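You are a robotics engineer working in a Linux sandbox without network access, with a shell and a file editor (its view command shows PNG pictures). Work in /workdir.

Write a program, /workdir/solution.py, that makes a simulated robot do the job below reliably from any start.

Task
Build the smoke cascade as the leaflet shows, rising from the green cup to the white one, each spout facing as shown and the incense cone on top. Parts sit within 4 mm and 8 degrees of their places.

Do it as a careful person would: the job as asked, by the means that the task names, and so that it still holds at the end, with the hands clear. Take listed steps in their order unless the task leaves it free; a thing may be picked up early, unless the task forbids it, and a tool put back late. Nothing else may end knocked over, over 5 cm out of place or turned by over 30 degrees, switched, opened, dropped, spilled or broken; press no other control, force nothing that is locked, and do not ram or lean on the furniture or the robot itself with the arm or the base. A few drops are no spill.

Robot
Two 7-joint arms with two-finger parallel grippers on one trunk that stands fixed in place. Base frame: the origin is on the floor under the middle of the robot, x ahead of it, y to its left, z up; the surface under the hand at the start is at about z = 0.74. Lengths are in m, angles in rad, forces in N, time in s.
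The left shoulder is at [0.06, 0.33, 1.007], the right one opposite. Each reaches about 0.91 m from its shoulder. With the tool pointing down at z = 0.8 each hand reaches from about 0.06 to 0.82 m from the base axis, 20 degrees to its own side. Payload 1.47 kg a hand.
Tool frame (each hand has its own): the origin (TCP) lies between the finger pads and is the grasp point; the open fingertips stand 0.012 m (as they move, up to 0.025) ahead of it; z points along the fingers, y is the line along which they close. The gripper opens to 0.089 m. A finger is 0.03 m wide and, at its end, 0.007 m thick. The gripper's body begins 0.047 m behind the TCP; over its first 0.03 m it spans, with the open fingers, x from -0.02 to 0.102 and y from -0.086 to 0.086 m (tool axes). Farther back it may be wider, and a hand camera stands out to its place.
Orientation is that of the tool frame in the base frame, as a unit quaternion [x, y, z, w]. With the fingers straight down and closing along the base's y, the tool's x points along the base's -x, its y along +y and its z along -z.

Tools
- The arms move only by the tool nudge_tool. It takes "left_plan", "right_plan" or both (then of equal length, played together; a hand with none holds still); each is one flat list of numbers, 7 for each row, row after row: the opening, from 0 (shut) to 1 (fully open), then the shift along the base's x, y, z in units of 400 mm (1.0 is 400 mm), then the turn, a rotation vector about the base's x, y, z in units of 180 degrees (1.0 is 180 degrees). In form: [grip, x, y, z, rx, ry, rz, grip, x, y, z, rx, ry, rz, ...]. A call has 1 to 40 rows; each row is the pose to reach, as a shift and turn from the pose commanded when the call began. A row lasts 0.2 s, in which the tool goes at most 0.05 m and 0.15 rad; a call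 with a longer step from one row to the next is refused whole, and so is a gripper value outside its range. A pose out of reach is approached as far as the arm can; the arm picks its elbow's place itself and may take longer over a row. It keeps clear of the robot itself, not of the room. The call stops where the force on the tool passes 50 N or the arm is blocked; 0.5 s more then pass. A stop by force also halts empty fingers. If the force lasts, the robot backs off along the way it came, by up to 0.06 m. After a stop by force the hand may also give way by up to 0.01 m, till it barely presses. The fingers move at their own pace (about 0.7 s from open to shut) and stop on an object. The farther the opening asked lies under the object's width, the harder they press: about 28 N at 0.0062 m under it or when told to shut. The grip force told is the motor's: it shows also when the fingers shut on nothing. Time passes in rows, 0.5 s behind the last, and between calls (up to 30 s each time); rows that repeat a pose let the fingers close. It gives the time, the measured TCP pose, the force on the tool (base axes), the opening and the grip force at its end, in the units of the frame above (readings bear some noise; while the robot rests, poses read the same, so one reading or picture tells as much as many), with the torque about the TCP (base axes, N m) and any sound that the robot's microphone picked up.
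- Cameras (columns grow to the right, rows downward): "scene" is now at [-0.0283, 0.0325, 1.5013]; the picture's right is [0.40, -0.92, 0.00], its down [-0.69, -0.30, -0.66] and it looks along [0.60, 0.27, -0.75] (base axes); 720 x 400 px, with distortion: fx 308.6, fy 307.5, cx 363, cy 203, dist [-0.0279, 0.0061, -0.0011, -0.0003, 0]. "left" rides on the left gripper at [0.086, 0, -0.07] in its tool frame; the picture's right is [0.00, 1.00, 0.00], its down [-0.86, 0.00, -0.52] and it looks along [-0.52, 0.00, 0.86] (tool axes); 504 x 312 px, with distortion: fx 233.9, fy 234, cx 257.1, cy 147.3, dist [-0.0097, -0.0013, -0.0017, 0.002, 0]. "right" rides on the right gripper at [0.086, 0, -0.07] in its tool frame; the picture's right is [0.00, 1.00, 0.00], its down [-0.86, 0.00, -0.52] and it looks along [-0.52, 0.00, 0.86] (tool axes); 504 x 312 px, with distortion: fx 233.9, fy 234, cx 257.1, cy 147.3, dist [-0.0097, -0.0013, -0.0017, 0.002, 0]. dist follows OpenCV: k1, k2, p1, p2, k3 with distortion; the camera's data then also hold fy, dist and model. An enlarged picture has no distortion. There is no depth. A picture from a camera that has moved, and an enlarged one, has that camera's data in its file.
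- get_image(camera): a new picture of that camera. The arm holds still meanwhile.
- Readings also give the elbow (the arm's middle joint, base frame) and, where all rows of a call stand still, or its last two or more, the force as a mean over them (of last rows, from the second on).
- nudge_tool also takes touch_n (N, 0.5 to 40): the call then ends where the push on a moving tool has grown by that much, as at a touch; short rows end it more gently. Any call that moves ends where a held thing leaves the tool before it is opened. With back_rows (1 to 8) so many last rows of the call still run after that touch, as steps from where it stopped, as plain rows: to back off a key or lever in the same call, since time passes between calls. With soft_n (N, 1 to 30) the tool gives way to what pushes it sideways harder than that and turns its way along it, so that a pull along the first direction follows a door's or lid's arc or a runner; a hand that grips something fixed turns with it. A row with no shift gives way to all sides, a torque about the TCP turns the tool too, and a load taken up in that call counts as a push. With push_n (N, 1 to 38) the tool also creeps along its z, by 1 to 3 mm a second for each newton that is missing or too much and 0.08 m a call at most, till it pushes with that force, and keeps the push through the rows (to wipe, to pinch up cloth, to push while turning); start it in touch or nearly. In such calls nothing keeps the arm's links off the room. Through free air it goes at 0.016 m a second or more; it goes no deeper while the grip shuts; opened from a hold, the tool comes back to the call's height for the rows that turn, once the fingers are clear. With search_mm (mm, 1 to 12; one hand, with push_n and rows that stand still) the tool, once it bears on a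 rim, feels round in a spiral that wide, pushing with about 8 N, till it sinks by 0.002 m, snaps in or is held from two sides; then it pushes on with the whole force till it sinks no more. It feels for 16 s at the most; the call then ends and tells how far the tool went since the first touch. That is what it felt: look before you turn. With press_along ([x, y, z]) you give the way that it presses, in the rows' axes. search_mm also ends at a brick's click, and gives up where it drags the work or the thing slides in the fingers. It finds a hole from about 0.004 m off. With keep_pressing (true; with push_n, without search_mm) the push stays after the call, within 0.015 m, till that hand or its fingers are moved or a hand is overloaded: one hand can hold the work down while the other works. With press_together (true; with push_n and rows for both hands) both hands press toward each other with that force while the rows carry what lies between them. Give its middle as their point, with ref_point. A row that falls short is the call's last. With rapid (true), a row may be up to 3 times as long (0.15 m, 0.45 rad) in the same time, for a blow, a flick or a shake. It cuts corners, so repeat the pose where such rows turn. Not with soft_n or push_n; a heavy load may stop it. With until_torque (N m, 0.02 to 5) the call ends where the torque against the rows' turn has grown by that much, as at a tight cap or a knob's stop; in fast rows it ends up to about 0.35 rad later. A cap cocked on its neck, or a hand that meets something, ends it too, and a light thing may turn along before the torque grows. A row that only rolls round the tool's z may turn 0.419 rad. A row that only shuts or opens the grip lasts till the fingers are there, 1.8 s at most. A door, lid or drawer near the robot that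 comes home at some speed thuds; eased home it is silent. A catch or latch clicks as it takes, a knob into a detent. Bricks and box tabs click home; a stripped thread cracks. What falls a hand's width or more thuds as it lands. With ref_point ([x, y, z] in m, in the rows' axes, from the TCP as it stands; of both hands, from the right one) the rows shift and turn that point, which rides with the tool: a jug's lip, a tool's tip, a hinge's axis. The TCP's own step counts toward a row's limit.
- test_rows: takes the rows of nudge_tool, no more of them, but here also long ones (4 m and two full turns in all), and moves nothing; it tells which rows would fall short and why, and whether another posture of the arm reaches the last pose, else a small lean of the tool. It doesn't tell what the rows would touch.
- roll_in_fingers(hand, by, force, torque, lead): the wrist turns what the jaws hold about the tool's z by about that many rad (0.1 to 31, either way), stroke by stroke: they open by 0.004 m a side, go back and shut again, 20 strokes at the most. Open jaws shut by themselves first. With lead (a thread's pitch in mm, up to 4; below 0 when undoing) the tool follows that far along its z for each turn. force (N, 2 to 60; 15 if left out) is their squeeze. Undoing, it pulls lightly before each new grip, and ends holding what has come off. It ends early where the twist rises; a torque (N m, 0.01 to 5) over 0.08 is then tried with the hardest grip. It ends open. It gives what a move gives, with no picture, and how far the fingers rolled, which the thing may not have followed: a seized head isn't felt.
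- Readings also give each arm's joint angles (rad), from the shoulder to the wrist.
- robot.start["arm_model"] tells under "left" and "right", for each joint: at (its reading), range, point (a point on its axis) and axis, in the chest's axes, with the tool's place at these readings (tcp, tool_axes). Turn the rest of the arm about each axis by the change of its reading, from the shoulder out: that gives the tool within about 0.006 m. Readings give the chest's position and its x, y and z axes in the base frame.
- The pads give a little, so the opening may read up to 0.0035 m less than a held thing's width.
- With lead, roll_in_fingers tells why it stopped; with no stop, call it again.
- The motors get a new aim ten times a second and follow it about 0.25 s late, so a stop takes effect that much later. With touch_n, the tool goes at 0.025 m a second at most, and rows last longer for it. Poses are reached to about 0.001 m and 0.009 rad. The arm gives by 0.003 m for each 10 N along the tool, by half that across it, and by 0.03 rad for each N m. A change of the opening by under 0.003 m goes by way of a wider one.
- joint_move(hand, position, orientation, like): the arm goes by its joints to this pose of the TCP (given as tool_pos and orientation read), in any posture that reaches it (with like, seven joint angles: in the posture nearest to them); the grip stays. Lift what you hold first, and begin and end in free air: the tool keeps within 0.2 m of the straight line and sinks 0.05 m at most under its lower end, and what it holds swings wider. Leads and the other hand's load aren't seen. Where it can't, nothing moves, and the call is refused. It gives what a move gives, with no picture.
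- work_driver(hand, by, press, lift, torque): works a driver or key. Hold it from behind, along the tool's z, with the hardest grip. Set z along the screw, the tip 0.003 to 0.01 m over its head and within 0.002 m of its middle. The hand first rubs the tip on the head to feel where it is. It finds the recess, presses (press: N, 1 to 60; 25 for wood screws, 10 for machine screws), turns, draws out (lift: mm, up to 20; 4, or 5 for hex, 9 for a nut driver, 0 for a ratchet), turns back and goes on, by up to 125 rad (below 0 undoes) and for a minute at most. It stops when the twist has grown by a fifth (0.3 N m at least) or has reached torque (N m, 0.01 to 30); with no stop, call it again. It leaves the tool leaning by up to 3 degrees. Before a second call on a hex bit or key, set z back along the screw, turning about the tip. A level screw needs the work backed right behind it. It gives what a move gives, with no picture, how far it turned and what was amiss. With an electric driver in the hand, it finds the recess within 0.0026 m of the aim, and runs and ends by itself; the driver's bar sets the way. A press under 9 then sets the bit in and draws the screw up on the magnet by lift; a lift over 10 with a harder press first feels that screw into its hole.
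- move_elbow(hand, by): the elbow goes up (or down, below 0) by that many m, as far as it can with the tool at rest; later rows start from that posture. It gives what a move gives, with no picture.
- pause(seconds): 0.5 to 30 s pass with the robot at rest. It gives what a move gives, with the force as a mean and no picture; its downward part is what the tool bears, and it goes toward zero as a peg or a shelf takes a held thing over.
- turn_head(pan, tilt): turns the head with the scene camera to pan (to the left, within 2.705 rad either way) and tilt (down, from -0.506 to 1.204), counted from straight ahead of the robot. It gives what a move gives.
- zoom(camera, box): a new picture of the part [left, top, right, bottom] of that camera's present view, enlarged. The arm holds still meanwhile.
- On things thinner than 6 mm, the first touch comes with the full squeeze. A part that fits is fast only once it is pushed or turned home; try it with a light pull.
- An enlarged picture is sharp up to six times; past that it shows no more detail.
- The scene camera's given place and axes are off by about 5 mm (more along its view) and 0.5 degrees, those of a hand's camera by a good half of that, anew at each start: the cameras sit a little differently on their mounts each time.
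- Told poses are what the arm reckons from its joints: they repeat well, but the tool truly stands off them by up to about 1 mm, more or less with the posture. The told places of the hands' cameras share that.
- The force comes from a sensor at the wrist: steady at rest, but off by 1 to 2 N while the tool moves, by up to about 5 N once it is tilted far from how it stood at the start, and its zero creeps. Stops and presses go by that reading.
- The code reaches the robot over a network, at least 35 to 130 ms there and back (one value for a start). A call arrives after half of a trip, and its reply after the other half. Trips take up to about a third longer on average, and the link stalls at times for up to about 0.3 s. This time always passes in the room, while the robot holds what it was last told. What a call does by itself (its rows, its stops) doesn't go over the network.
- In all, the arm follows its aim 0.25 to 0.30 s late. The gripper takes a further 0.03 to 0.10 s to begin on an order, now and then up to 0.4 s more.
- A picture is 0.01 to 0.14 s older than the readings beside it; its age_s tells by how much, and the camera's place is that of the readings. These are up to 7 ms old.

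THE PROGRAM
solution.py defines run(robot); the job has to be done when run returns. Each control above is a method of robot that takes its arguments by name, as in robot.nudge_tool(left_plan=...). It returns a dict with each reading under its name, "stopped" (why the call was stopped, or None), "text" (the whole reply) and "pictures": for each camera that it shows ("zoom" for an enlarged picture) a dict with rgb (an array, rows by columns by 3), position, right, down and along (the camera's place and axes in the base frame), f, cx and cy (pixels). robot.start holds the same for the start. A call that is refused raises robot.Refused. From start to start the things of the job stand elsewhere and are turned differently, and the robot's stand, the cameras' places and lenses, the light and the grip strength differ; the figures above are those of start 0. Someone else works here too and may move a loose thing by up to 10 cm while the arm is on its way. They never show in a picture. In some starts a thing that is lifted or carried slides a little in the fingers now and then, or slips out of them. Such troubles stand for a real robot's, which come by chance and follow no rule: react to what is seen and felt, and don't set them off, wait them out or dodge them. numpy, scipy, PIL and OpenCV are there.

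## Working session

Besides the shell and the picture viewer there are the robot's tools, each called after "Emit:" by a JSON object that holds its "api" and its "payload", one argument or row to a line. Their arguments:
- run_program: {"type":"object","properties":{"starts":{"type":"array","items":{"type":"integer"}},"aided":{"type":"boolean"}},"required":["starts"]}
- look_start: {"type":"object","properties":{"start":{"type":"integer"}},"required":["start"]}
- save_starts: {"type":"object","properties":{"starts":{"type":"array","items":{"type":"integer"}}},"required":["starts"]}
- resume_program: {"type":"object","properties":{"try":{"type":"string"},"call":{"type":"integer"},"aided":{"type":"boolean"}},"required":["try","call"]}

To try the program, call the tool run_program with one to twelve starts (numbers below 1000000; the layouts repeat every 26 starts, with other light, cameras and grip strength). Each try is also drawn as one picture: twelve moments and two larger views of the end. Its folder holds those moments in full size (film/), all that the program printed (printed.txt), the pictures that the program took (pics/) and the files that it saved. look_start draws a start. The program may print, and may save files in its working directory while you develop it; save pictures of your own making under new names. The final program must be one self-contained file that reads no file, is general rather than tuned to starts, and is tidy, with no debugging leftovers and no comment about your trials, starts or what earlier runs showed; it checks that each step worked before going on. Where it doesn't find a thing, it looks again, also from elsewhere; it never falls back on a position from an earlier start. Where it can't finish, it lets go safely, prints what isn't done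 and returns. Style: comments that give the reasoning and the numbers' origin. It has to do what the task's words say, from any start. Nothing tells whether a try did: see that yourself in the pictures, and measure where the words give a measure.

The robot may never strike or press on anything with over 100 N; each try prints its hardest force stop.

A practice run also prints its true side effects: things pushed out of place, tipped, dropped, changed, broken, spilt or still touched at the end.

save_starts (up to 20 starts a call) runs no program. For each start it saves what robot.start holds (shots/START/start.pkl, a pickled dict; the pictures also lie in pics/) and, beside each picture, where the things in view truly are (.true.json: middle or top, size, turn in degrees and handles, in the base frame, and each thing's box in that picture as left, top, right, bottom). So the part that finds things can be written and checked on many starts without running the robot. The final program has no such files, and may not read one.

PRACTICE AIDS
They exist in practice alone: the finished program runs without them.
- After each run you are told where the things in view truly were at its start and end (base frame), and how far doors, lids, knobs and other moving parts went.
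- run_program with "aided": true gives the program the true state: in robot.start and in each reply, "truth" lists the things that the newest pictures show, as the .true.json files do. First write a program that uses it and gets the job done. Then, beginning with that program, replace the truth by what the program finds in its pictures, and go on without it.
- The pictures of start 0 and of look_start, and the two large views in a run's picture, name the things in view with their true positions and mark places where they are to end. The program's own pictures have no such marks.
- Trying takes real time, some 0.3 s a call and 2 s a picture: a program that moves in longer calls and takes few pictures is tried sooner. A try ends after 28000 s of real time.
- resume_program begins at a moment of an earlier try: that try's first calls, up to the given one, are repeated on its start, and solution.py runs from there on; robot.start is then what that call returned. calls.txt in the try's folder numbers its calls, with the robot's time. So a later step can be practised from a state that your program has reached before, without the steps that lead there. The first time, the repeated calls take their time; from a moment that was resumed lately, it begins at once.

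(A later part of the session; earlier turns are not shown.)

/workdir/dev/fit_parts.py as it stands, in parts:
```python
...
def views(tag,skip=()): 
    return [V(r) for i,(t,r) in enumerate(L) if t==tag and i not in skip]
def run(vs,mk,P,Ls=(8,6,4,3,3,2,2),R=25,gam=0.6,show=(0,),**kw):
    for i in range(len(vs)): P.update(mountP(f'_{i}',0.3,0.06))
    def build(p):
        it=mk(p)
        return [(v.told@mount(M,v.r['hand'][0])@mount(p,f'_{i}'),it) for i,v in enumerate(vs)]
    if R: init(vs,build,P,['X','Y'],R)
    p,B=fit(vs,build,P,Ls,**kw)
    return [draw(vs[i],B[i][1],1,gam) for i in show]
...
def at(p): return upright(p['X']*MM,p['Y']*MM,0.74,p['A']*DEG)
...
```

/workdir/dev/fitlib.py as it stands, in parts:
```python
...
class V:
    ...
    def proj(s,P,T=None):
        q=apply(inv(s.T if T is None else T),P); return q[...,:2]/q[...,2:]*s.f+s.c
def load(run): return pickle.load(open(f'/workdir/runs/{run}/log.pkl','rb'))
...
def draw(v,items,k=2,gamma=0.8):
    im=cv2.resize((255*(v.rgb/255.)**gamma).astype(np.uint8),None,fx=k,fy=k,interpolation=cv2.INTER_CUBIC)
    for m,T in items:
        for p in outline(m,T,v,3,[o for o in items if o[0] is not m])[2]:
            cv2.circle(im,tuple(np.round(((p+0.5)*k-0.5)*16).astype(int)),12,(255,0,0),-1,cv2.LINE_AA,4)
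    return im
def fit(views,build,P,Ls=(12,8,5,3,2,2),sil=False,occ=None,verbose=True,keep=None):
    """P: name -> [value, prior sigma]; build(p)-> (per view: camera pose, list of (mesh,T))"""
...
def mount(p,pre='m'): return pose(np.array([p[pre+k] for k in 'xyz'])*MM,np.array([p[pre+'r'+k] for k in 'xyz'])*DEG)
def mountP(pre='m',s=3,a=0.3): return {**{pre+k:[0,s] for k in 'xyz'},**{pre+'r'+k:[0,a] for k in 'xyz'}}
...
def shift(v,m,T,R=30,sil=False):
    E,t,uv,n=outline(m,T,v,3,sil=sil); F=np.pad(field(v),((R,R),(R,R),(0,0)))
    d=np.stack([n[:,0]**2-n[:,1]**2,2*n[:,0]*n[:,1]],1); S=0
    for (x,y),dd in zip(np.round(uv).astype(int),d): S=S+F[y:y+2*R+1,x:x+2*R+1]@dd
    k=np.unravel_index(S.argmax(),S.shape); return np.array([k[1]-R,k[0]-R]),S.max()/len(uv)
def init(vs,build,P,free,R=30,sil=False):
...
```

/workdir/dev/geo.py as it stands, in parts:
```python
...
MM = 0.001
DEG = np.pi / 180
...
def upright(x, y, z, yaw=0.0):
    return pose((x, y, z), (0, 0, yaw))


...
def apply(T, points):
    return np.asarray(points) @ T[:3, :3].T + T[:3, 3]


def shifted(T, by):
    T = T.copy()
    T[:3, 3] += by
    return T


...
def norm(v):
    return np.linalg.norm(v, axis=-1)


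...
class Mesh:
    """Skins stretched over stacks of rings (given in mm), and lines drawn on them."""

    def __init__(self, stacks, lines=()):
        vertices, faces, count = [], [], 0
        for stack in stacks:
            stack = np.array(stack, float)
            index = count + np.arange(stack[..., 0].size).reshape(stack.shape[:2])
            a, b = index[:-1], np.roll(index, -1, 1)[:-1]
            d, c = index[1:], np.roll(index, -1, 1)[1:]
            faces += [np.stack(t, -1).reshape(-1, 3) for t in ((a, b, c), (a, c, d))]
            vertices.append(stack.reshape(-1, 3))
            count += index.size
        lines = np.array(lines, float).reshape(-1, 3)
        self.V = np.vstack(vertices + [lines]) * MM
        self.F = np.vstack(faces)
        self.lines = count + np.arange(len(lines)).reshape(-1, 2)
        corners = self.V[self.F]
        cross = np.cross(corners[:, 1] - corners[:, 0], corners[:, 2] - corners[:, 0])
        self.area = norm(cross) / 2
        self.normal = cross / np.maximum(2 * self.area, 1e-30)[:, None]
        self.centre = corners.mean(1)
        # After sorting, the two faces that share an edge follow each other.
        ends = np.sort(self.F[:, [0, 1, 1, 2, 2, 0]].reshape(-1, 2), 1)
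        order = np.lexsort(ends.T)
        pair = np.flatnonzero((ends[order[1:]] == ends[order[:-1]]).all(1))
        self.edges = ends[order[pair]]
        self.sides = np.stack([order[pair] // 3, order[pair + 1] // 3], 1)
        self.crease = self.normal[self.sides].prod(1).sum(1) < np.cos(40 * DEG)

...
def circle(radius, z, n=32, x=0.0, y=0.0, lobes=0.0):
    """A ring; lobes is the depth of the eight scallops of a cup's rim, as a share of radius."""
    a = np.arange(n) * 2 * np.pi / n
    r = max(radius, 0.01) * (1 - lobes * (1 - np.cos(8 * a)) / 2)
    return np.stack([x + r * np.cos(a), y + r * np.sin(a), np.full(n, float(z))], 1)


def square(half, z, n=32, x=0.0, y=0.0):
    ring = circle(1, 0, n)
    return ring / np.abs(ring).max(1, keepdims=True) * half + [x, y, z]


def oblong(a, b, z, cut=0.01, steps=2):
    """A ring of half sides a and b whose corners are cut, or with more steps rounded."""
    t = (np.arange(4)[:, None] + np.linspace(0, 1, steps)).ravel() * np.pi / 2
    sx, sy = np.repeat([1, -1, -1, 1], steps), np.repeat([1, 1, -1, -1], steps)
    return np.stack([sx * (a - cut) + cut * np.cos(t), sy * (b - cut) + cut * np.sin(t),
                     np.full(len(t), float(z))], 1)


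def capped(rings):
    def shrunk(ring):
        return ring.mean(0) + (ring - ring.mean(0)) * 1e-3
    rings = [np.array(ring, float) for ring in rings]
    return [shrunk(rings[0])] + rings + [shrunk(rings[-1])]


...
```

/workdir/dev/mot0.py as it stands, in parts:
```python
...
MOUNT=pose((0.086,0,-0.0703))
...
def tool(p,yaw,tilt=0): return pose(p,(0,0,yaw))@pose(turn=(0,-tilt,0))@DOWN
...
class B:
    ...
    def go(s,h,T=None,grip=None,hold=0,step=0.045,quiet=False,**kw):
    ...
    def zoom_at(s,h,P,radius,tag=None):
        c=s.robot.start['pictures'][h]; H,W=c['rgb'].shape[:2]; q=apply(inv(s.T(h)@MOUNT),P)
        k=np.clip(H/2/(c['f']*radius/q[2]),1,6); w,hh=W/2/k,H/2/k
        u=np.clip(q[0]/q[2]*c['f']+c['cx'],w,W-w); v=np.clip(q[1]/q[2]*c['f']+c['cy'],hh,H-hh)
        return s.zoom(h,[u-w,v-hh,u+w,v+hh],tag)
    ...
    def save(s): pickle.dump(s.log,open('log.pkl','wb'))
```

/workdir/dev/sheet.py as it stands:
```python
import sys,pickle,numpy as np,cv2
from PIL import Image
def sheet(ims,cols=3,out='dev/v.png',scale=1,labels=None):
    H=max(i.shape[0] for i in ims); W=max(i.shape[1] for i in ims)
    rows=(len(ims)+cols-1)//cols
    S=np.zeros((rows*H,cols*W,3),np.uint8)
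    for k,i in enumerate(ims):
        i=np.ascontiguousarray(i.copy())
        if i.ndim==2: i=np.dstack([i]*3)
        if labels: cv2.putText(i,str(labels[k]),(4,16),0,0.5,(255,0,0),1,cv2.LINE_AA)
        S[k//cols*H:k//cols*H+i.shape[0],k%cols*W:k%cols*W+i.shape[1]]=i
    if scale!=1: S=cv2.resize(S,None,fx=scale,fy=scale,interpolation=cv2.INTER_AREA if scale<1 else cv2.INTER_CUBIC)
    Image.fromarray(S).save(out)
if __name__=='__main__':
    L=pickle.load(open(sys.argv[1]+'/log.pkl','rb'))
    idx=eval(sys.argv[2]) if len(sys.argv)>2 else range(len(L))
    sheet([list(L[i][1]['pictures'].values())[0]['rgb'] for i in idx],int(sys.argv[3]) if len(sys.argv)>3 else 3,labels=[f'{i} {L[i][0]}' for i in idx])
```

View /workdir/dev/v.png

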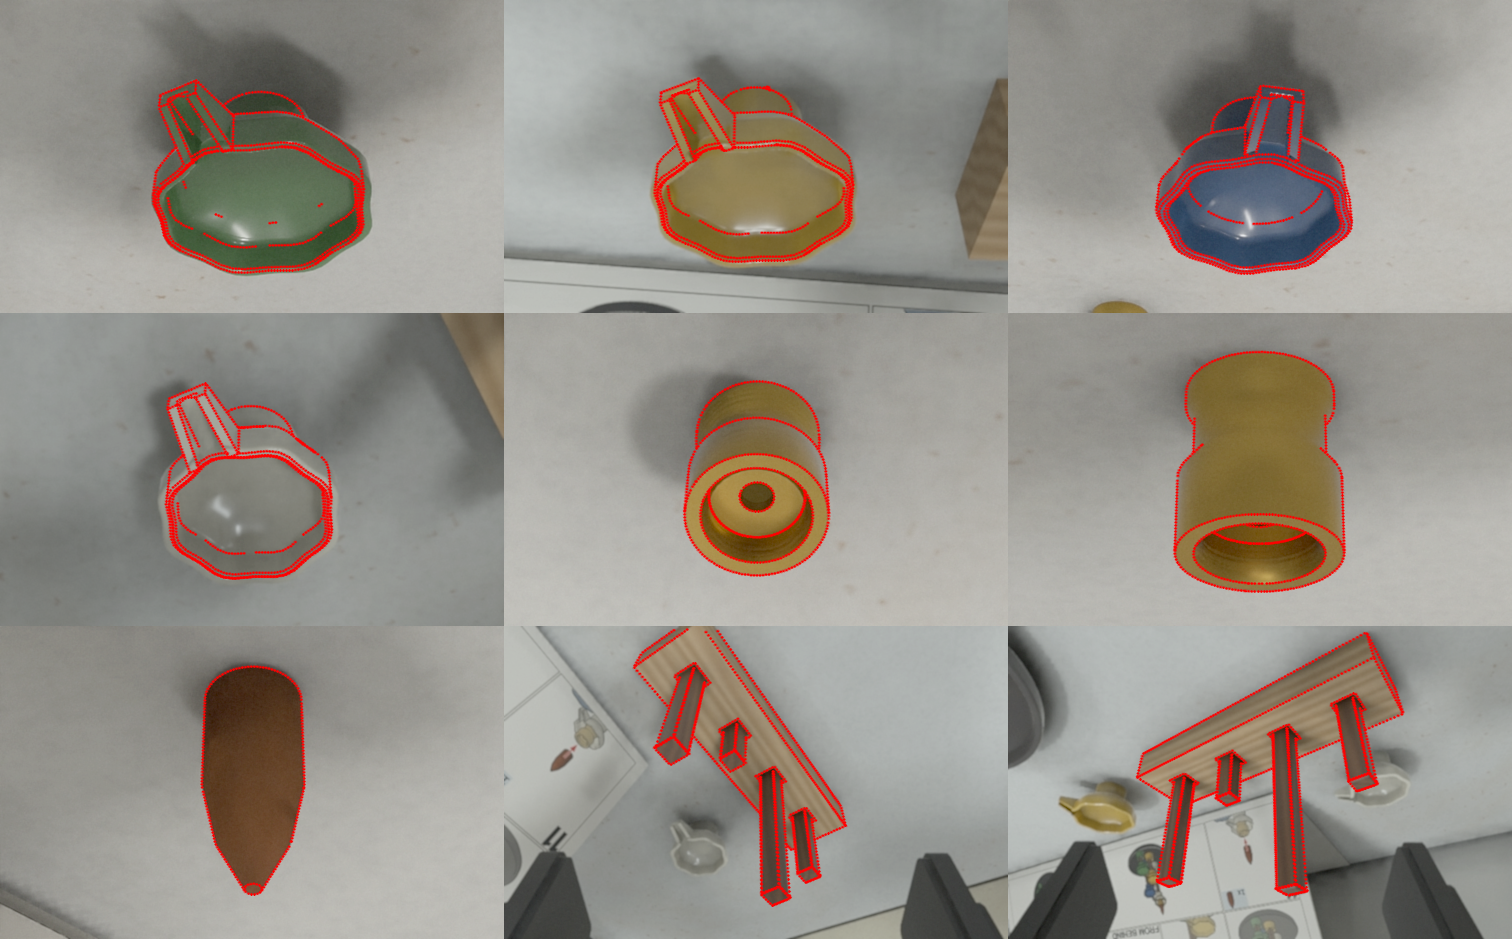

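```bash
cd /workdir/dev; python3 - <<'E'
s=open('geo.py').read()
s=s.replace("def __init__(self, stacks, lines=()):","def __init__(self, stacks, lines=(), sharp=60):").replace("np.cos(40 * DEG)","np.cos(sharp * DEG)")
open('geo.py','w').write(s)
E
cat > fit_parts2.py <<'E'
from fit_parts import *
def cup(p):
    R,lo,w,H=p['R'],p['lo'],p['w'],p['H']; n=48; c=p['c']
    prof=[(R-p['d1'],p['z1'],p['l1']),(R-p['d2'],p['z2'],p['l2']),(R,H-c,1),(R-0.3*c,H-0.3*c,1),(R-c,H,1),(R-w+c,H,1),(R-w+0.3*c,H-0.3*c,1),(R-w,H-c,1),(R-w-1,25,0.6),(R-8,20,0),(0,16,0)]
    bowl=[circle(0,12,n),square(6.2,12,n),square(6.2,2,n),square(8,0,n),circle(p['rf'],0,n),circle(p['rf'],12,n)]+[circle(r,z,n,lobes=lo*l) for r,z,l in prof]
    def U(x,h,z0,z1,t): return [(x,h,z0),(x,h,z1),(x,h-t,z1),(x,h-t,z0+p['tf']),(x,t-h,z0+p['tf']),(x,t-h,z1),(x,-h,z1),(x,-h,z0)]
    sp=capped([U(R-3,p['h0'],p['b0'],p['t0'],p['t']),U(R+p['L'],p['h1'],p['b1'],p['t1'],p['t'])])
    return Mesh([bowl,sp])
def finger(p):
    w=p['w']; y=w/2; tip=12+np.sqrt(55**2-(w/2-9)**2)-42.04+p['dz']
    def plate(a,z0,z1,y0,y1,c):
        ring=oblong(a,(z1-z0)/2,0,c,5)
        return capped([np.stack([ring[:,0],np.full(len(ring),yy),(z0+z1)/2-ring[:,1]],1) for yy in (y0,y1)])
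    st=[plate(p['a0'],tip-38,tip-p['e0'],y+p['g'],y+p['t0'],p['c0']),plate(p['a1'],tip-40,tip,y+p['t0'],y+p['t1'],p['c1']),plate(p['a2'],tip-50,tip-p['e2'],y+p['t1'],y+p['t2'],p['c2'])]
    return Mesh(st+[np.array(s)*[-1,-1,1] for s in st]),tip
if __name__=='__main__':
    ims=[]
    for n,c,a,R,sk in(('green',(477.3,-317.2),-121,29,()),('yellow',(696.2,85.3),-146.5,27.2,()),('blue',(482.7,-146),-138.3,25.4,()),('white',(769.8,307),-87.6,23.6,(37,))):
        P=dict(X=[c[0],2],Y=[c[1],2],A=[a,1],R=[R,1],lo=[0.07,0.02],w=[2.9,0.3],c=[1.2,0.1],rf=[12.8,1],d1=[3.2,1],z1=[19.5,1],l1=[0.5,0.3],d2=[0.3,0.5],l2=[0.9,0.3],z2=[24.5,1],H=[33,0.5],h0=[6.5,1],h1=[5,1],b0=[22,1],b1=[22,1],t0=[32,1],t1=[26,1],t=[2.5,0.5],tf=[2,1],L=[11.4,1])
        print(n); ims+=run(views(n,sk),lambda p:[(cup(p),at(p))],P,show=(0,),Ls=(4,4,3,3,3,2,2),R=0)
    vs=views('fingers')
    P=dict(dz=[0,0.5],g=[0,0.2],a0=[14.5,1],e0=[0.8,1],t0=[1.7,1],c0=[3,1],a1=[16,1],t1=[6.2,1],c1=[4,1],a2=[9,1],e2=[9,1],t2=[12,1],c2=[6,1],**mountP('l',3,0.3),**mountP('r',3,0.3))
    for k in P:
        if k[0] in 'lr': P[k][0]=M[k]
    def build(p): return [(MOUNT@mount(p,v.r['hand'][0]),[(finger({**p,'w':v.r['state'][v.r['hand']+'_width']*1000})[0],np.eye(4))]) for v in vs]
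    for v,(T,it) in zip(vs,build({k:P[k][0] for k in P})): v.T=T; print(shift(v,*it[0],sil=True))
    init(vs,build,P,['lx','ly','lz','rx','ry','rz'],sil=True)
    keep=lambda v,m,E,t,uv,n:(m.V[E[:,0],2]*(1-t)+m.V[E[:,1],2]*t>m.V[:,2].max()-0.03)
    p,B=fit(vs,build,P,(10,8,6,5,4,3,3,2,2),sil=True,keep=keep)
    print({k:round(M[k],2) for k in P if k in M})
    ims+=[draw(vs[i],B[i][1],1,0.6) for i in (4,6)]
    sheet(ims,3,'/workdir/dev/v.png')
E
python3 fit_parts2.py
```

```text
green
n 2113 median |r| 0.15449708215345578 inliers 0.873639375295788
X=476.75(0.17)  Y=-317.44(0.15)  A=-120.59(0.04)  R=29.07(0.02)  lo=0.07(0.00)  w=3.01(0.03)  c=0.99(0.07)  rf=13.19(0.04)  d1=3.90(0.10)  z1=18.87(0.10)  l1=0.39(0.04)  d2=0.32(0.03)  l2=0.79(0.02)  z2=23.77(0.09)  H=32.42(0.06)  h0=6.47(0.02)  h1=5.04(0.02)  b0=21.07(0.08)  b1=21.22(0.07)  t0=31.38(0.07)  t1=25.34(0.07)  t=2.50(0.02)  tf=2.19(0.07)  L=10.89(0.03)
yellow
n 1769 median |r| 0.20763800288011477 inliers 0.8784624081401922
X=695.90(0.20)  Y=85.10(0.18)  A=-145.57(0.04)  R=27.25(0.03)  lo=0.07(0.00)  w=3.06(0.03)  c=1.14(0.08)  rf=12.97(0.08)  d1=3.17(0.12)  z1=19.66(0.17)  l1=0.48(0.03)  d2=0.48(0.05)  l2=0.83(0.03)  z2=23.50(0.13)  H=32.51(0.11)  h0=6.50(0.02)  h1=5.04(0.02)  b0=21.61(0.13)  b1=21.47(0.11)  t0=31.43(0.11)  t1=25.33(0.11)  t=2.56(0.02)  tf=1.95(0.06)  L=10.99(0.03)
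blue
n 2021 median |r| 0.15672466852208944 inliers 0.8822365165759525
X=482.72(0.17)  Y=-146.06(0.16)  A=-137.95(0.03)  R=25.56(0.02)  lo=0.07(0.00)  w=3.06(0.03)  c=1.08(0.07)  rf=13.18(0.03)  d1=4.42(0.23)  z1=19.08(0.22)  l1=-0.27(0.08)  d2=0.12(0.03)  l2=0.83(0.02)  z2=24.05(0.08)  H=32.39(0.06)  h0=6.49(0.02)  h1=5.04(0.02)  b0=21.61(0.08)  b1=21.24(0.06)  t0=31.35(0.06)  t1=25.19(0.06)  t=2.52(0.02)  tf=1.78(0.05)  L=11.10(0.03)
white
n 1191 median |r| 0.18504975770331508 inliers 0.8354324097397146
X=770.05(0.23)  Y=306.56(0.21)  A=-87.64(0.06)  R=23.77(0.03)  lo=0.07(0.00)  w=3.07(0.04)  c=1.21(0.09)  rf=13.14(0.05)  d1=2.88(0.17)  z1=19.81(0.23)  l1=0.43(0.05)  d2=-0.05(0.04)  l2=0.83(0.03)  z2=24.26(0.11)  H=32.24(0.10)  h0=6.56(0.03)  h1=5.07(0.03)  b0=21.79(0.17)  b1=21.12(0.12)  t0=31.31(0.11)  t1=25.10(0.10)  t=2.58(0.02)  tf=1.75(0.09)  L=11.13(0.04)
(array([ 1, -1]), np.float64(0.34308420877394874))
(array([ 0, -8]), np.float64(0.24124027027373118))
(array([  1, -16]), np.float64(0.1884945419863678))
(array([1, 5]), np.float64(0.21459549008572928))
(array([0, 2]), np.float64(0.4764985147539345))
(array([ 1, -9]), np.float64(0.30750505444624027))
(array([  1, -15]), np.float64(0.26224718822252324))
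(array([  2, -26]), np.float64(0.2891279099478054))
init [ 2.671 12.572 23.851  1.484  3.81  -2.344] 12.023046906818479
n 3194 median |r| 0.15337409785456496 inliers 0.5641828428303068
dz=0.12(0.49)  g=-0.00(0.01)  a0=14.63(0.03)  e0=0.13(0.06)  t0=0.05(0.01)  c0=2.71(0.16)  a1=14.85(0.03)  t1=7.29(0.02)  c1=0.23(0.11)  a2=7.91(0.10)  e2=4.82(0.52)  t2=13.84(0.04)  c2=3.40(0.84)  lx=4.05(0.10)  ly=18.52(0.32)  lz=20.72(0.43)  lrx=-0.91(0.12)  lry=-0.22(0.05)  lrz=-0.12(0.03)  rx=1.79(0.05)  ry=-0.39(0.29)  rz=-3.39(0.42)  rrx=-0.05(0.08)  rry=-0.46(0.02)  rrz=0.00(0.01)
{'lx': np.float64(3.86), 'ly': np.float64(0.71), 'lz': np.float64(-4.94), 'lrx': np.float64(-0.27), 'lry': np.float64(-0.1), 'lrz': np.float64(-0.23), 'rx': np.float64(1.72), 'ry': np.float64(1.68), 'rz': np.float64(-6.19), 'rrx': np.float64(0.15), 'rry': np.float64(-0.38), 'rrz': np.float64(-0.08)}
```

View /workdir/dev/v.png

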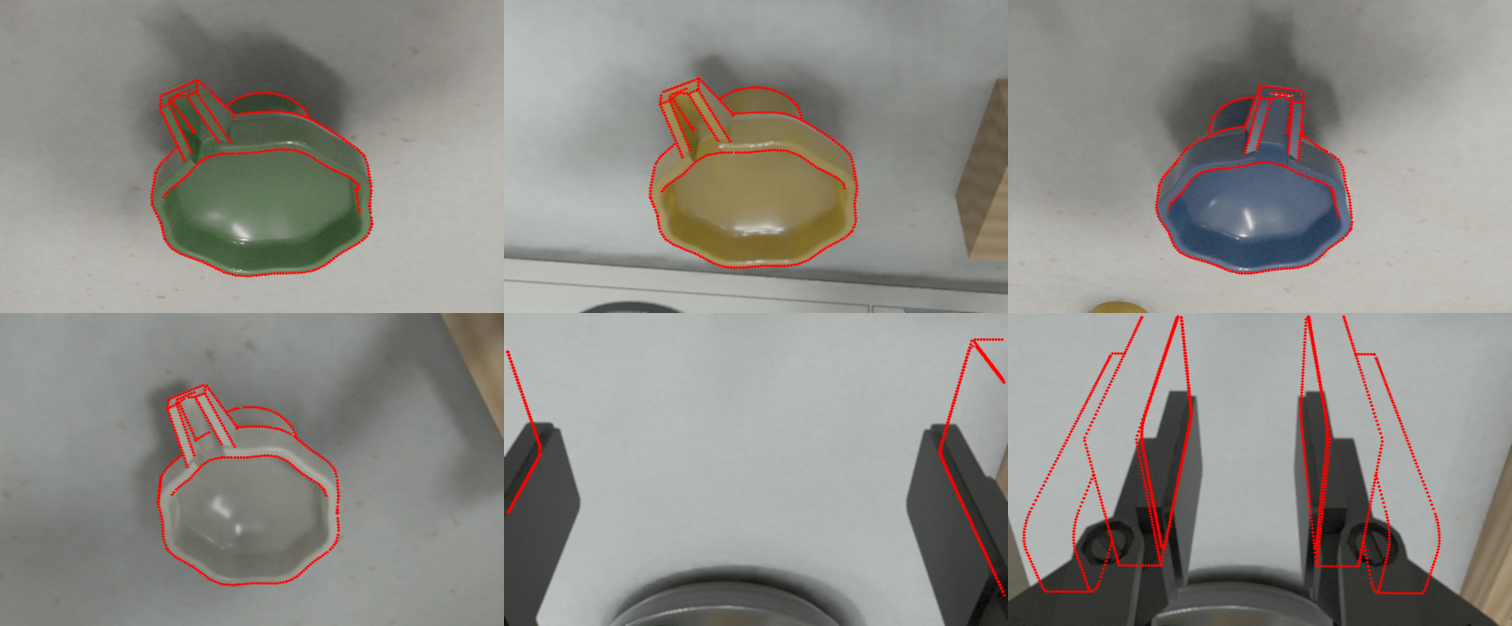

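```bash
cd /workdir/dev; cat > fit_fing.py <<'E'
from fit_parts2 import *
vs=views('fingers')
P=dict(dz=[0,0.5],g=[0,0.2],a0=[14.5,1],e0=[0.8,1],t0=[1.7,1],c0=[3,1],a1=[16,1],t1=[7,1],c1=[4,1],a2=[8,1],e2=[9,1],t2=[13.5,1],c2=[6,1],**mountP('l',0.4,0.05),**mountP('r',0.4,0.05))
for k in P:
    if k[0] in 'lr': P[k][0]=M[k]
def build(p): return [(MOUNT@mount(p,v.r['hand'][0]),[(finger({**p,'w':v.r['state'][v.r['hand']+'_width']*1000})[0],np.eye(4))]) for v in vs]
B=build({k:P[k][0] for k in P})
for v,(T,it) in zip(vs,B): v.T=T; print(v.r['state'][v.r['hand']+'_width'],v.f,v.c)
ims=[draw(vs[i],B[i][1],1,0.6) for i in (0,4,7)]
keep=lambda v,m,E,t,uv,n:(m.V[E[:,0],2]*(1-t)+m.V[E[:,1],2]*t>m.V[:,2].max()-0.03)
p,B=fit(vs,build,P,(10,8,6,5,4,3,3,2,2),sil=True,keep=keep)
print({k:round(float(M[k]),2) for k in P if k in M})
ims+=[draw(vs[i],B[i][1],1,0.6) for i in (0,4,7)]
sheet(ims,3,'/workdir/dev/v.png')
E
python3 fit_fing.py
```

```text
0.0888 457.4 [252.3  33.7]
0.0528 457.4 [252.3  33.7]
0.0269 457.4 [252.3  33.7]
0.012 457.4 [252.3  33.7]
0.0888 457.4 [252.3  33.7]
0.0528 457.4 [252.3  33.7]
0.0269 457.4 [252.3  33.7]
0.012 457.4 [252.3  33.7]
n 3150 median |r| 0.1537533786460232 inliers 0.8850793650793651
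dz=-1.93(0.25)  g=-0.37(0.02)  a0=15.18(0.03)  e0=-0.02(0.04)  t0=0.10(0.01)  c0=4.14(0.14)  a1=15.30(0.02)  t1=6.94(0.02)  c1=1.87(0.09)  a2=7.47(0.07)  e2=7.34(0.29)  t2=13.83(0.03)  c2=5.27(0.45)  lx=3.71(0.05)  ly=0.80(0.15)  lz=-4.71(0.21)  lrx=-0.32(0.04)  lry=-0.06(0.02)  lrz=-0.19(0.01)  rx=1.74(0.05)  ry=1.30(0.15)  rz=-5.16(0.21)  rrx=0.10(0.04)  rry=-0.44(0.02)  rrz=-0.01(0.01)
{'lx': 3.86, 'ly': 0.71, 'lz': -4.94, 'lrx': -0.27, 'lry': -0.1, 'lrz': -0.23, 'rx': 1.72, 'ry': 1.68, 'rz': -6.19, 'rrx': 0.15, 'rry': -0.38, 'rrz': -0.08}
```

View /workdir/dev/v.png

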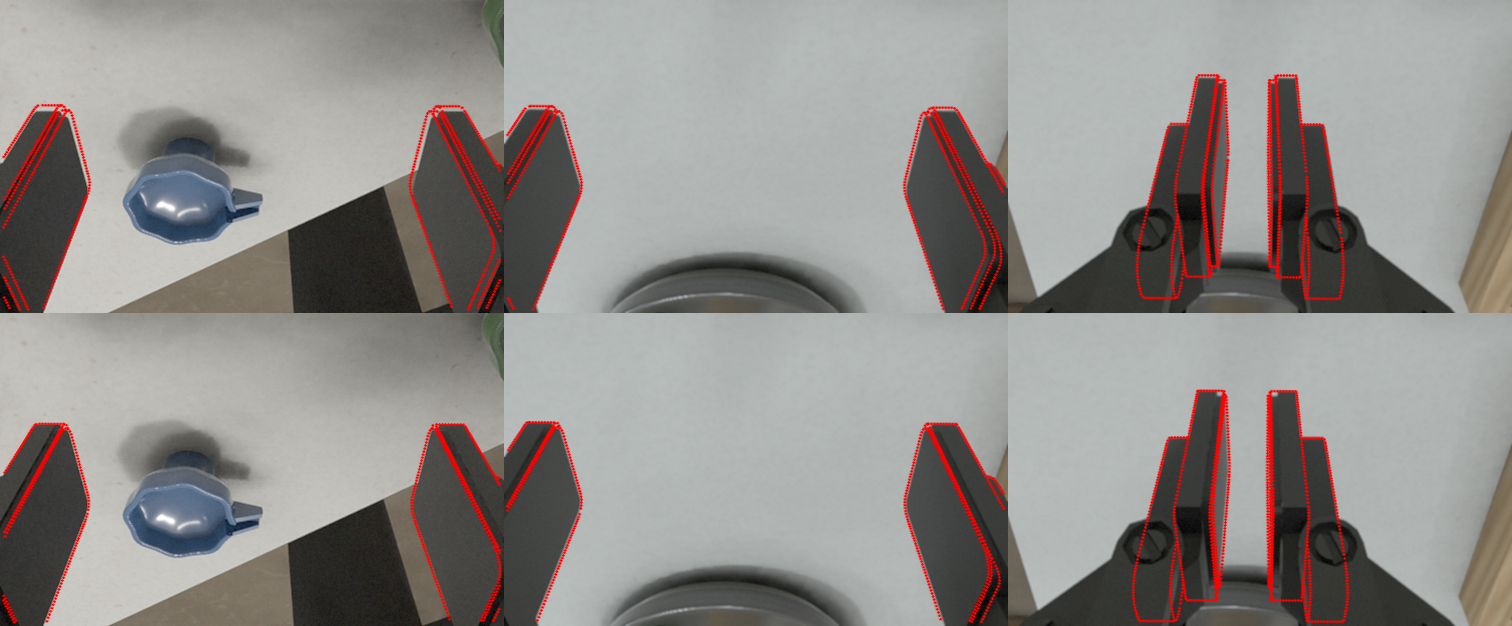

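```bash
cd /workdir/dev; sed -i "s/^P=dict.*/P=dict(dz=[-1,1],g=[0,0.2],a0=[15,0.3],e0=[0.8,0.3],t0=[2,0],c0=[3,0.5],a1=[16,0.3],t1=[7,0.3],c1=[4,0.5],a2=[8,0.3],e2=[8,1],t2=[13.5,1],c2=[6,1],**mountP('l',0.4,0.05),**mountP('r',0.4,0.05))/; s/(10,8,6,5,4,3,3,2,2)/(4,3,3,3,2,2,2,2)/; s/^ims+=.*/ims=[draw(vs[i],B[i][1],2,0.6)[100:480,a:a+504] for i,a in ((0,0),(5,100),(7,250))]/" fit_fing.py; cat >> fit_fing.py <<'E'
# basin rim and leaflet
vs=views('black')
P=dict(X=[532.8,1],Y=[75.7,1],A=[176.56,0],R0=[80,3],R=[86,2],H=[20,2],c=[2,0.5],ox=[0,1],oy=[0,1],z1=[8,2],R1=[84,2])
def basin(p):
    st=[]
    for x,y in((44,-18),(0,-18),(0,26),(-44,26)):
        st.append([circle(16,4,32,x,y),circle(14.15,28,32,x,y),square(8,28,32,x,y),square(6.2,26,32,x,y),square(6.2,12,32,x,y)])
    R,H,c=p['R'],p['H'],p['c']
    st.append([circle(r,z,64,p['ox'],p['oy']) for r,z in [(0,0),(p['R0'],0),(p['R1'],p['z1']),(R,H-c),(R-0.3*c,H-0.3*c),(R-c,H),(R-1.7*c,H-0.3*c),(R-2*c,H-c),(78,8),(72,4),(0,4)]])
    return Mesh(st,sharp=40)
keep=lambda v,m,E,t,uv,n:(E[:,0]<640)|(norm(m.V[E[:,0],:2])>0.084)|(m.V[E[:,0],2]<0.001)
ims+=run(vs,lambda p:[(basin(p),at(p))],P,Ls=(3,3,2,2,2),R=0,keep=keep,show=(0,4,5))
sheet(ims,3,'/workdir/dev/v.png')
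E
python3 fit_fing.py | tail -5; python3 - <<'E'
from fitlib import *
L=load('009_start1')
v=V(L[3][1]); print(v.f,v.c,v.T)
sheet([V(L[i][1]).rgb for i in (0,3)],2,'/workdir/dev/v2.png')
E
```

```text
n 2370 median |r| 0.1584167625311298 inliers 0.880590717299578
dz=-1.52(0.29)  g=0.08(0.01)  a0=15.29(0.02)  e0=0.97(0.10)  c0=5.05(0.08)  a1=15.35(0.04)  t1=6.89(0.02)  c1=3.54(0.17)  a2=7.43(0.07)  e2=8.20(0.30)  t2=13.82(0.03)  c2=5.49(0.46)  lx=3.74(0.05)  ly=1.20(0.16)  lz=-5.17(0.24)  lrx=-0.29(0.04)  lry=-0.08(0.02)  lrz=-0.20(0.01)  rx=1.74(0.05)  ry=1.70(0.16)  rz=-5.56(0.24)  rrx=0.11(0.04)  rry=-0.43(0.02)  rrz=0.01(0.01)
{'lx': 3.86, 'ly': 0.71, 'lz': -4.94, 'lrx': -0.27, 'lry': -0.1, 'lrz': -0.23, 'rx': 1.72, 'ry': 1.68, 'rz': -6.19, 'rrx': 0.15, 'rry': -0.38, 'rrz': -0.08}
n 14530 median |r| 0.31264213455319956 inliers 0.7638678596008259
X=532.23(0.10)  Y=75.59(0.10)  R0=80.00(3.00)  R=86.37(0.02)  H=20.85(0.02)  c=1.97(0.01)  ox=-0.17(0.01)  oy=0.04(0.01)  z1=11.71(0.72)  R1=84.38(0.20)
1126.8 [371.7 568. ] [[ 0.004 -0.775  0.632 -0.023]
 [-1.    -0.003  0.002  0.   ]
 [-0.    -0.632 -0.775  1.498]
 [ 0.     0.     0.     1.   ]]
```

View /workdir/dev/v.png

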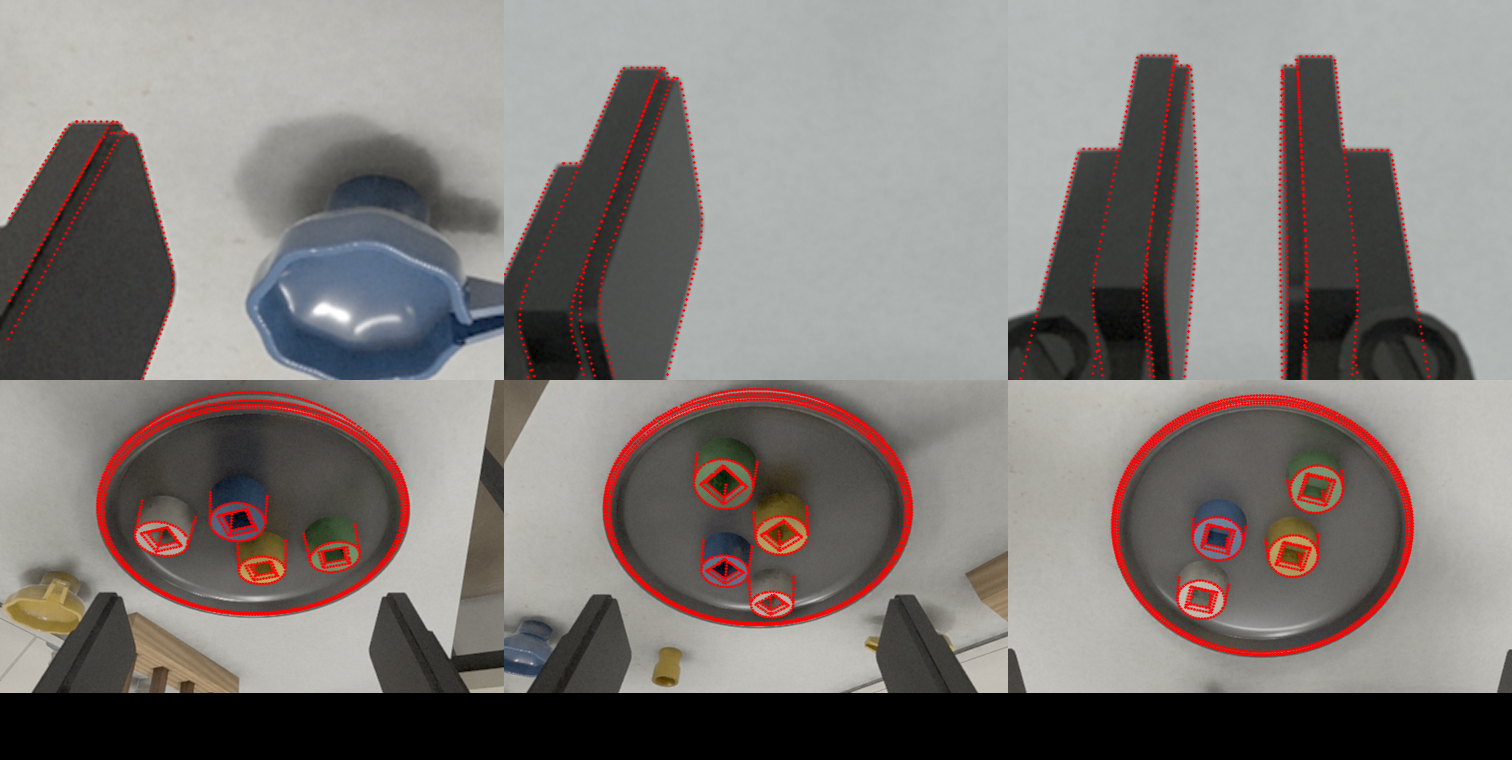

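View /workdir/dev/v2.png

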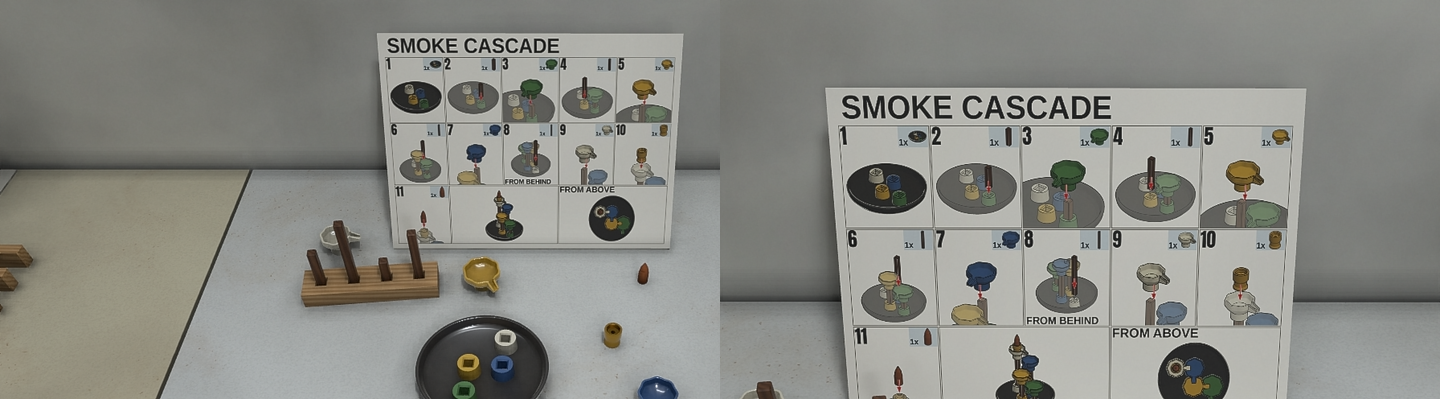

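```bash
cd /workdir/dev; python3 - <<'E'
from fitlib import *
L=load('009_start1'); v=V(L[0][1])
px=np.array([(377,33),(683.5,33),(392.5,247.5),(671,247.5)],float)
def corners(x):
    X,Y,A,lean,H=x
    return apply(upright(X,Y,0.74,A),np.array([(H*np.sin(lean),s*0.21,0.002+H*np.cos(lean)) for s in (1,-1)]+[(0,s*0.21,0.002) for s in(1,-1)]))
r=least_squares(lambda x:(v.proj(corners(x))-px).ravel(),[0.77,0.015,0,0.45,0.29]); print(r.x,r.x[3]/DEG,r.fun, corners(r.x))
C=corners(r.x); H=r.x[4]*1000
M=cv2.getPerspectiveTransform(np.float32([(0,0),(840,0),(0,2*H),(840,2*H)]),np.float32(v.proj(C)))
im=cv2.warpPerspective(v.rgb,M,(840,int(2*H)),flags=cv2.WARP_INVERSE_MAP|cv2.INTER_CUBIC)
g=im.mean(2)
from scipy.signal import find_peaks
for name,prof in (('rows',np.percentile(g,75,1)),('cols top',np.percentile(g[80:410],75,0)),('cols low',np.percentile(g[430:560],75,0))):
    k=find_peaks(-prof,prominence=12)[0]; print(name,(H-k/2) if name=='rows' else 210-k/2)
E
cd /workdir; cat dev/geo.py dev/mot0.py - > solution.py <<'E'
def tip(w): return (12+np.sqrt(55**2-(w*500-9)**2)-42.04-1.3)*MM
def run(robot):
    b=B(robot); BAS=upright(0.5328,0.0757,0.74,176.56*DEG); HOL=upright(0.6867,0.2434,0.74,-84.3*DEG)
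    b.go('right',tool((0.28,-0.5,1.08),-2.0),quiet=True); h='left'
    def stem(x,l,sx,sy,off,yawb):
        top=apply(HOL,(x*MM,0,0.008+l*MM)); yaw=(-84.3+90+180)*DEG
        G=tool(top+[0,0,tip(0.012)-0.016],yaw)
        b.go(h,shifted(G,[0,0,0.12]),grip=0.3,quiet=True); b.go(h,shifted(G,[0,0,0.025]),hold=1,quiet=True); b.zoom_at(h,top,0.03,'pre')
        b.go(h,G,hold=1,touch_n=5); b.go(h,grip=0.004/0.0888,hold=2); b.zoom_at(h,top-[0,0,0.01],0.035,'held')
        b.go(h,shifted(G,[0,0,0.03]),step=0.01); b.go(h,shifted(G,[0,0,0.14]),quiet=True)
        mouth=apply(BAS,(sx*MM,sy*MM,0.028)); P=tool(mouth+[off[0],off[1],l*MM+tip(0.012)-0.016],yawb*DEG)
        b.go(h,shifted(P,[0,0,0.12]),quiet=True); b.go(h,shifted(P,[0,0,0.005]),hold=2); b.zoom_at(h,mouth,0.03,'hover'); b.zoom_at(h,mouth+[0,0,l*MM/2],0.06,'hover')
        for k in range(3):
            r=b.go(h,shifted(P,[0,0,-0.03]),step=0.002,touch_n=5); print(r['text'][:200]); print('depth',(P[2,3]-b.T(h)[2,3])*1000,robot.pause(seconds=0.5)[h+'_wrist_force'])
        b.zoom_at(h,mouth,0.03,'in')
        b.go(h,grip=0.3,hold=2); b.go(h,shifted(P,[0,0,0.03]),step=0.01); b.zoom_at(h,mouth+[0,0,l*MM/2],0.05,'done'); print([t for t in b.log[-1][1]['truth'] if 'stem' in t['name'] or 'basin' in t['name']])
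        b.go(h,shifted(P,[0,0,0.12]),quiet=True)
    stem(23,50,44,-18,(0,0),176.56-90)
    stem(-69,74,0,-18,(0.0015,0),176.56-90)
    b.go(h,tool((0.28,0.5,1.08),2.0),quiet=True); h='right'
    for c,a,R,l,sx,sy,da in (((0.4768,-0.3174),-120.6,29,50,44,-18,-90),):
        rim=np.array([*c,0.772]); w=2*R*MM*0.93
        G=tool(rim+[0,0,tip(w)-0.014],(a+22.5)*DEG)
        b.go(h,shifted(G,[0,0,0.1]),grip=0.85,quiet=True); b.go(h,G,hold=1); b.go(h,grip=(w-0.008)/0.0888,hold=2); b.zoom_at(h,rim,0.04,'held')
        b.go(h,shifted(G,[0,0,0.15]),quiet=True)
        top=apply(BAS,(sx*MM,sy*MM,0.008+l*MM)); P=tool(top+[0,0,0.032+tip(w)-0.014],(176.56+da+22.5)*DEG)
        b.go(h,shifted(P,[0,0,0.09]),quiet=True); b.go(h,shifted(P,[0,0,0.015]),hold=2); b.zoom_at(h,top+[0,0,0.02],0.05,'hover')
        for k in range(3):
            r=b.go(h,shifted(P,[0,0,-0.025]),step=0.002,touch_n=5); print(r['text'][:200]); print('depth',(P[2,3]-b.T(h)[2,3])*1000,robot.pause(seconds=0.5)[h+'_wrist_force'])
        b.zoom_at(h,top+[0,0,0.01],0.05,'in')
        b.go(h,grip=0.7,hold=2); b.go(h,shifted(P,[0,0,0.05]),step=0.01); b.zoom_at(h,top,0.05,'done'); print([t for t in b.log[-1][1]['truth'] if 'green' in t['name'] or 'basin' in t['name']])
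    b.save()
E
```

```text
[0.774 0.026 0.003 0.525 0.3  ] 30.075373145966893 [-0.036 -0.014 -0.044  0.014  0.943  0.141 -0.854  0.176] [[ 0.923  0.236  1.002]
 [ 0.925 -0.184  1.002]
 [ 0.773  0.236  0.742]
 [ 0.774 -0.184  0.742]]
rows [296.971 272.471 269.471 204.971 182.471  94.971   6.971]
cols top [ 201.5  121.5   41.   -12.   -39.5 -120.  -199.5]
cols low [ 201.5  122.5   50.5  -39.   -94.5 -105.  -110.  -117.  -128.5 -199.5]
```

Emit:
{"api": "run_program", "payload": {
  "starts": [1],
  "aided": true
}}

```text
start 1: the program ran to its end; ended at 89 s after 66 calls; force stops 0; side effects: none; picture: runs/010_start1/film.png
truly, at the start (base frame, m): black basin middle [0.533, 0.076, 0.753], turned 177.0 degrees; shortest stem middle [0.689, 0.221, 0.773], turned -84.0 degrees; green spouted cup middle [0.474, -0.322, 0.756], turned -121.0 degrees; short stem middle [0.68, 0.312, 0.785], turned -84.0 degrees; yellow spouted cup middle [0.691, 0.082, 0.756], turned -146.0 degrees; long stem middle [0.693, 0.175, 0.797], turned -84.0 degrees; blue spouted cup middle [0.478, -0.15, 0.756], turned -138.0 degrees; longest stem middle [0.684, 0.267, 0.809], turned -84.0 degrees; white spouted cup middle [0.77, 0.301, 0.756], turned -88.0 degrees; brass cone collar middle [0.589, -0.097, 0.753], turned 38.0 degrees; incense cone middle [0.704, -0.149, 0.758], turned -106.0 degrees; raw paste bar middle [0.452, 0.845, 0.746], turned -90.0 degrees; raw paste bar middle [0.405, 0.845, 0.746], turned -90.0 degrees; raw paste bar middle [0.499, 0.845, 0.746], turned -90.0 degrees; raw paste bar middle [0.546, 0.845, 0.746], turned -90.0 degrees; wooden punch middle [0.595, 0.845, 0.756], turned -90.0 degrees
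truly, at the end (base frame, m): black basin middle [0.534, 0.076, 0.753], turned 176.0 degrees; shortest stem middle [0.688, 0.221, 0.773], turned -84.0 degrees; green spouted cup middle [0.491, 0.1, 0.782], turned 88.0 degrees; short stem middle [0.535, 0.094, 0.785], turned 176.0 degrees; yellow spouted cup middle [0.691, 0.082, 0.756], turned -146.0 degrees; long stem middle [0.693, 0.175, 0.797], turned -84.0 degrees; blue spouted cup middle [0.478, -0.15, 0.756], turned -138.0 degrees; longest stem middle [0.684, 0.267, 0.809], turned -84.0 degrees; white spouted cup middle [0.77, 0.301, 0.756], turned -88.0 degrees; brass cone collar middle [0.589, -0.097, 0.753], turned 38.0 degrees; stem holder middle [0.686, 0.244, 0.752], turned -84.0 degrees; leaflet middle [0.864, 0.015, 0.873], turned -90.0 degrees
68 -0.3174  0.7786] err [-0.5 -0.4  0.1] [-0.2  0.   0.1] None F [0.0, -0.1, -0.2] w 0.0761 0.0 t 67.3 kin [ 0.308 -1.399] [0.548, 0.209, -0.501, 2.442, 0.195, 0.525, -1.545] []
go right [ 0.4763 -0.3178  0.7787] err [0.  0.  0.1] [0. 0. 0.] None F [-0.1, -0.1, 0.1] w 0.0552 24.4 t 68.9 kin [ 0.308 -1.4  ] [0.548, 0.208, -0.501, 2.442, 0.195, 0.524, -1.545] []
go right [0.49   0.0963 0.8516] err [-0.6 -0.4 -0.5] [ 0.1  0.1 -0.1] None F [0.2, 0.1, -0.9] w 0.0552 23.8 t 76.3 kin [0.112 2.019] [0.988, 0.583, -0.258, 1.597, 0.171, 0.984, 1.915] []
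go right [0.49   0.0963 0.8116] err [ 0.1  0.1 -0.1] [ 0.1  0.1 -0.1] None F [0.1, -0.2, -0.8] w 0.0552 24.1 t 80.9 kin [0.117 2.019] [0.981, 0.642, -0.244, 1.62, 0.188, 0.902, 1.906] []
time: 80.9
left_tool_pos: [0.2799, 0.5001, 1.0796]
left_orientation: [0.842, -0.54, 0.002, 0.002]
left_wrist_force: [-0.2, 0.2, 0.1]
left_ft_torque: [-0.02, -0.04, -0.01]
left_width: 0.0259
left_gripp
depth 25.14152652625745 [0.1, -0.4, -0.9]
go right [0.49   0.0963 0.8116] err [ 0.1  0.1 -0.2] [ 0.1  0.1 -0.1] None F [0.2, -0.3, -0.9] w 0.0552 24.1 t 82.7 kin [0.117 2.019] [0.981, 0.642, -0.244, 1.62, 0.188, 0.902, 1.906] []
time: 82.7
left_tool_pos: [0.2799, 0.5, 1.0796]
left_orientation: [0.842, -0.54, 0.002, 0.002]
left_wrist_force: [0.1, 0.1, 0.1]
left_ft_torque: [-0.02, 0.0, -0.01]
left_width: 0.0259
left_gripper_for
depth 25.24152652625744 [0.1, -0.2, -1.0]
go right [0.49   0.0963 0.8116] err [ 0.  -0.  -0.4] [-0.  -0.4 -0.1] None F [0.0, 0.0, -0.7] w 0.0552 23.8 t 84.5 kin [0.117 2.019] [0.986, 0.639, -0.248, 1.628, 0.183, 0.89, 1.909] []
time: 84.5
left_tool_pos: [0.2799, 0.5001, 1.0796]
left_orientation: [0.842, -0.54, 0.002, 0.002]
left_wrist_force: [0.0, 0.1, 0.0]
left_ft_torque: [-0.01, -0.02, -0.01]
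left_width: 0.0259
left_grippe
depth 25.44152652625742 [0.0, -0.2, -0.6]
go right [0.49   0.0963 0.8112] err [-0.3  0.3  0. ] [-0.4  0.  -0. ] None F [-1.2, 0.3, 0.0] w 0.0624 0.1 t 87.0 kin [0.118 2.023] [0.99, 0.644, -0.25, 1.62, 0.178, 0.901, 1.915] []
go right [0.49   0.0963 0.8866] err [ 0.3 -0.   0.8] [ 0.1 -0.1  0.2] None F [0.2, -0.2, -0.2] w 0.0624 0.1 t 89.2 kin [0.105 2.019] [0.988, 0.541, -0.262, 1.553, 0.152, 1.066, 1.923] []
[{'name': 'black basin', 'centre': [0.534, 0.076, 0.753], 'size': [0.174, 0.171, 0.026], 'yaw': 176.0, 'tilt': 0, 'foot_top_z': [0.74, 0.766]}, {'name': 'green spouted cup', 'centre': [0.491, 0.1, 0.782], 'size': [0.068, 0.056, 0.032], 'yaw': 88.0, 'tilt': 0, 'foot_top_z': [0.766, 0.798]}]
```

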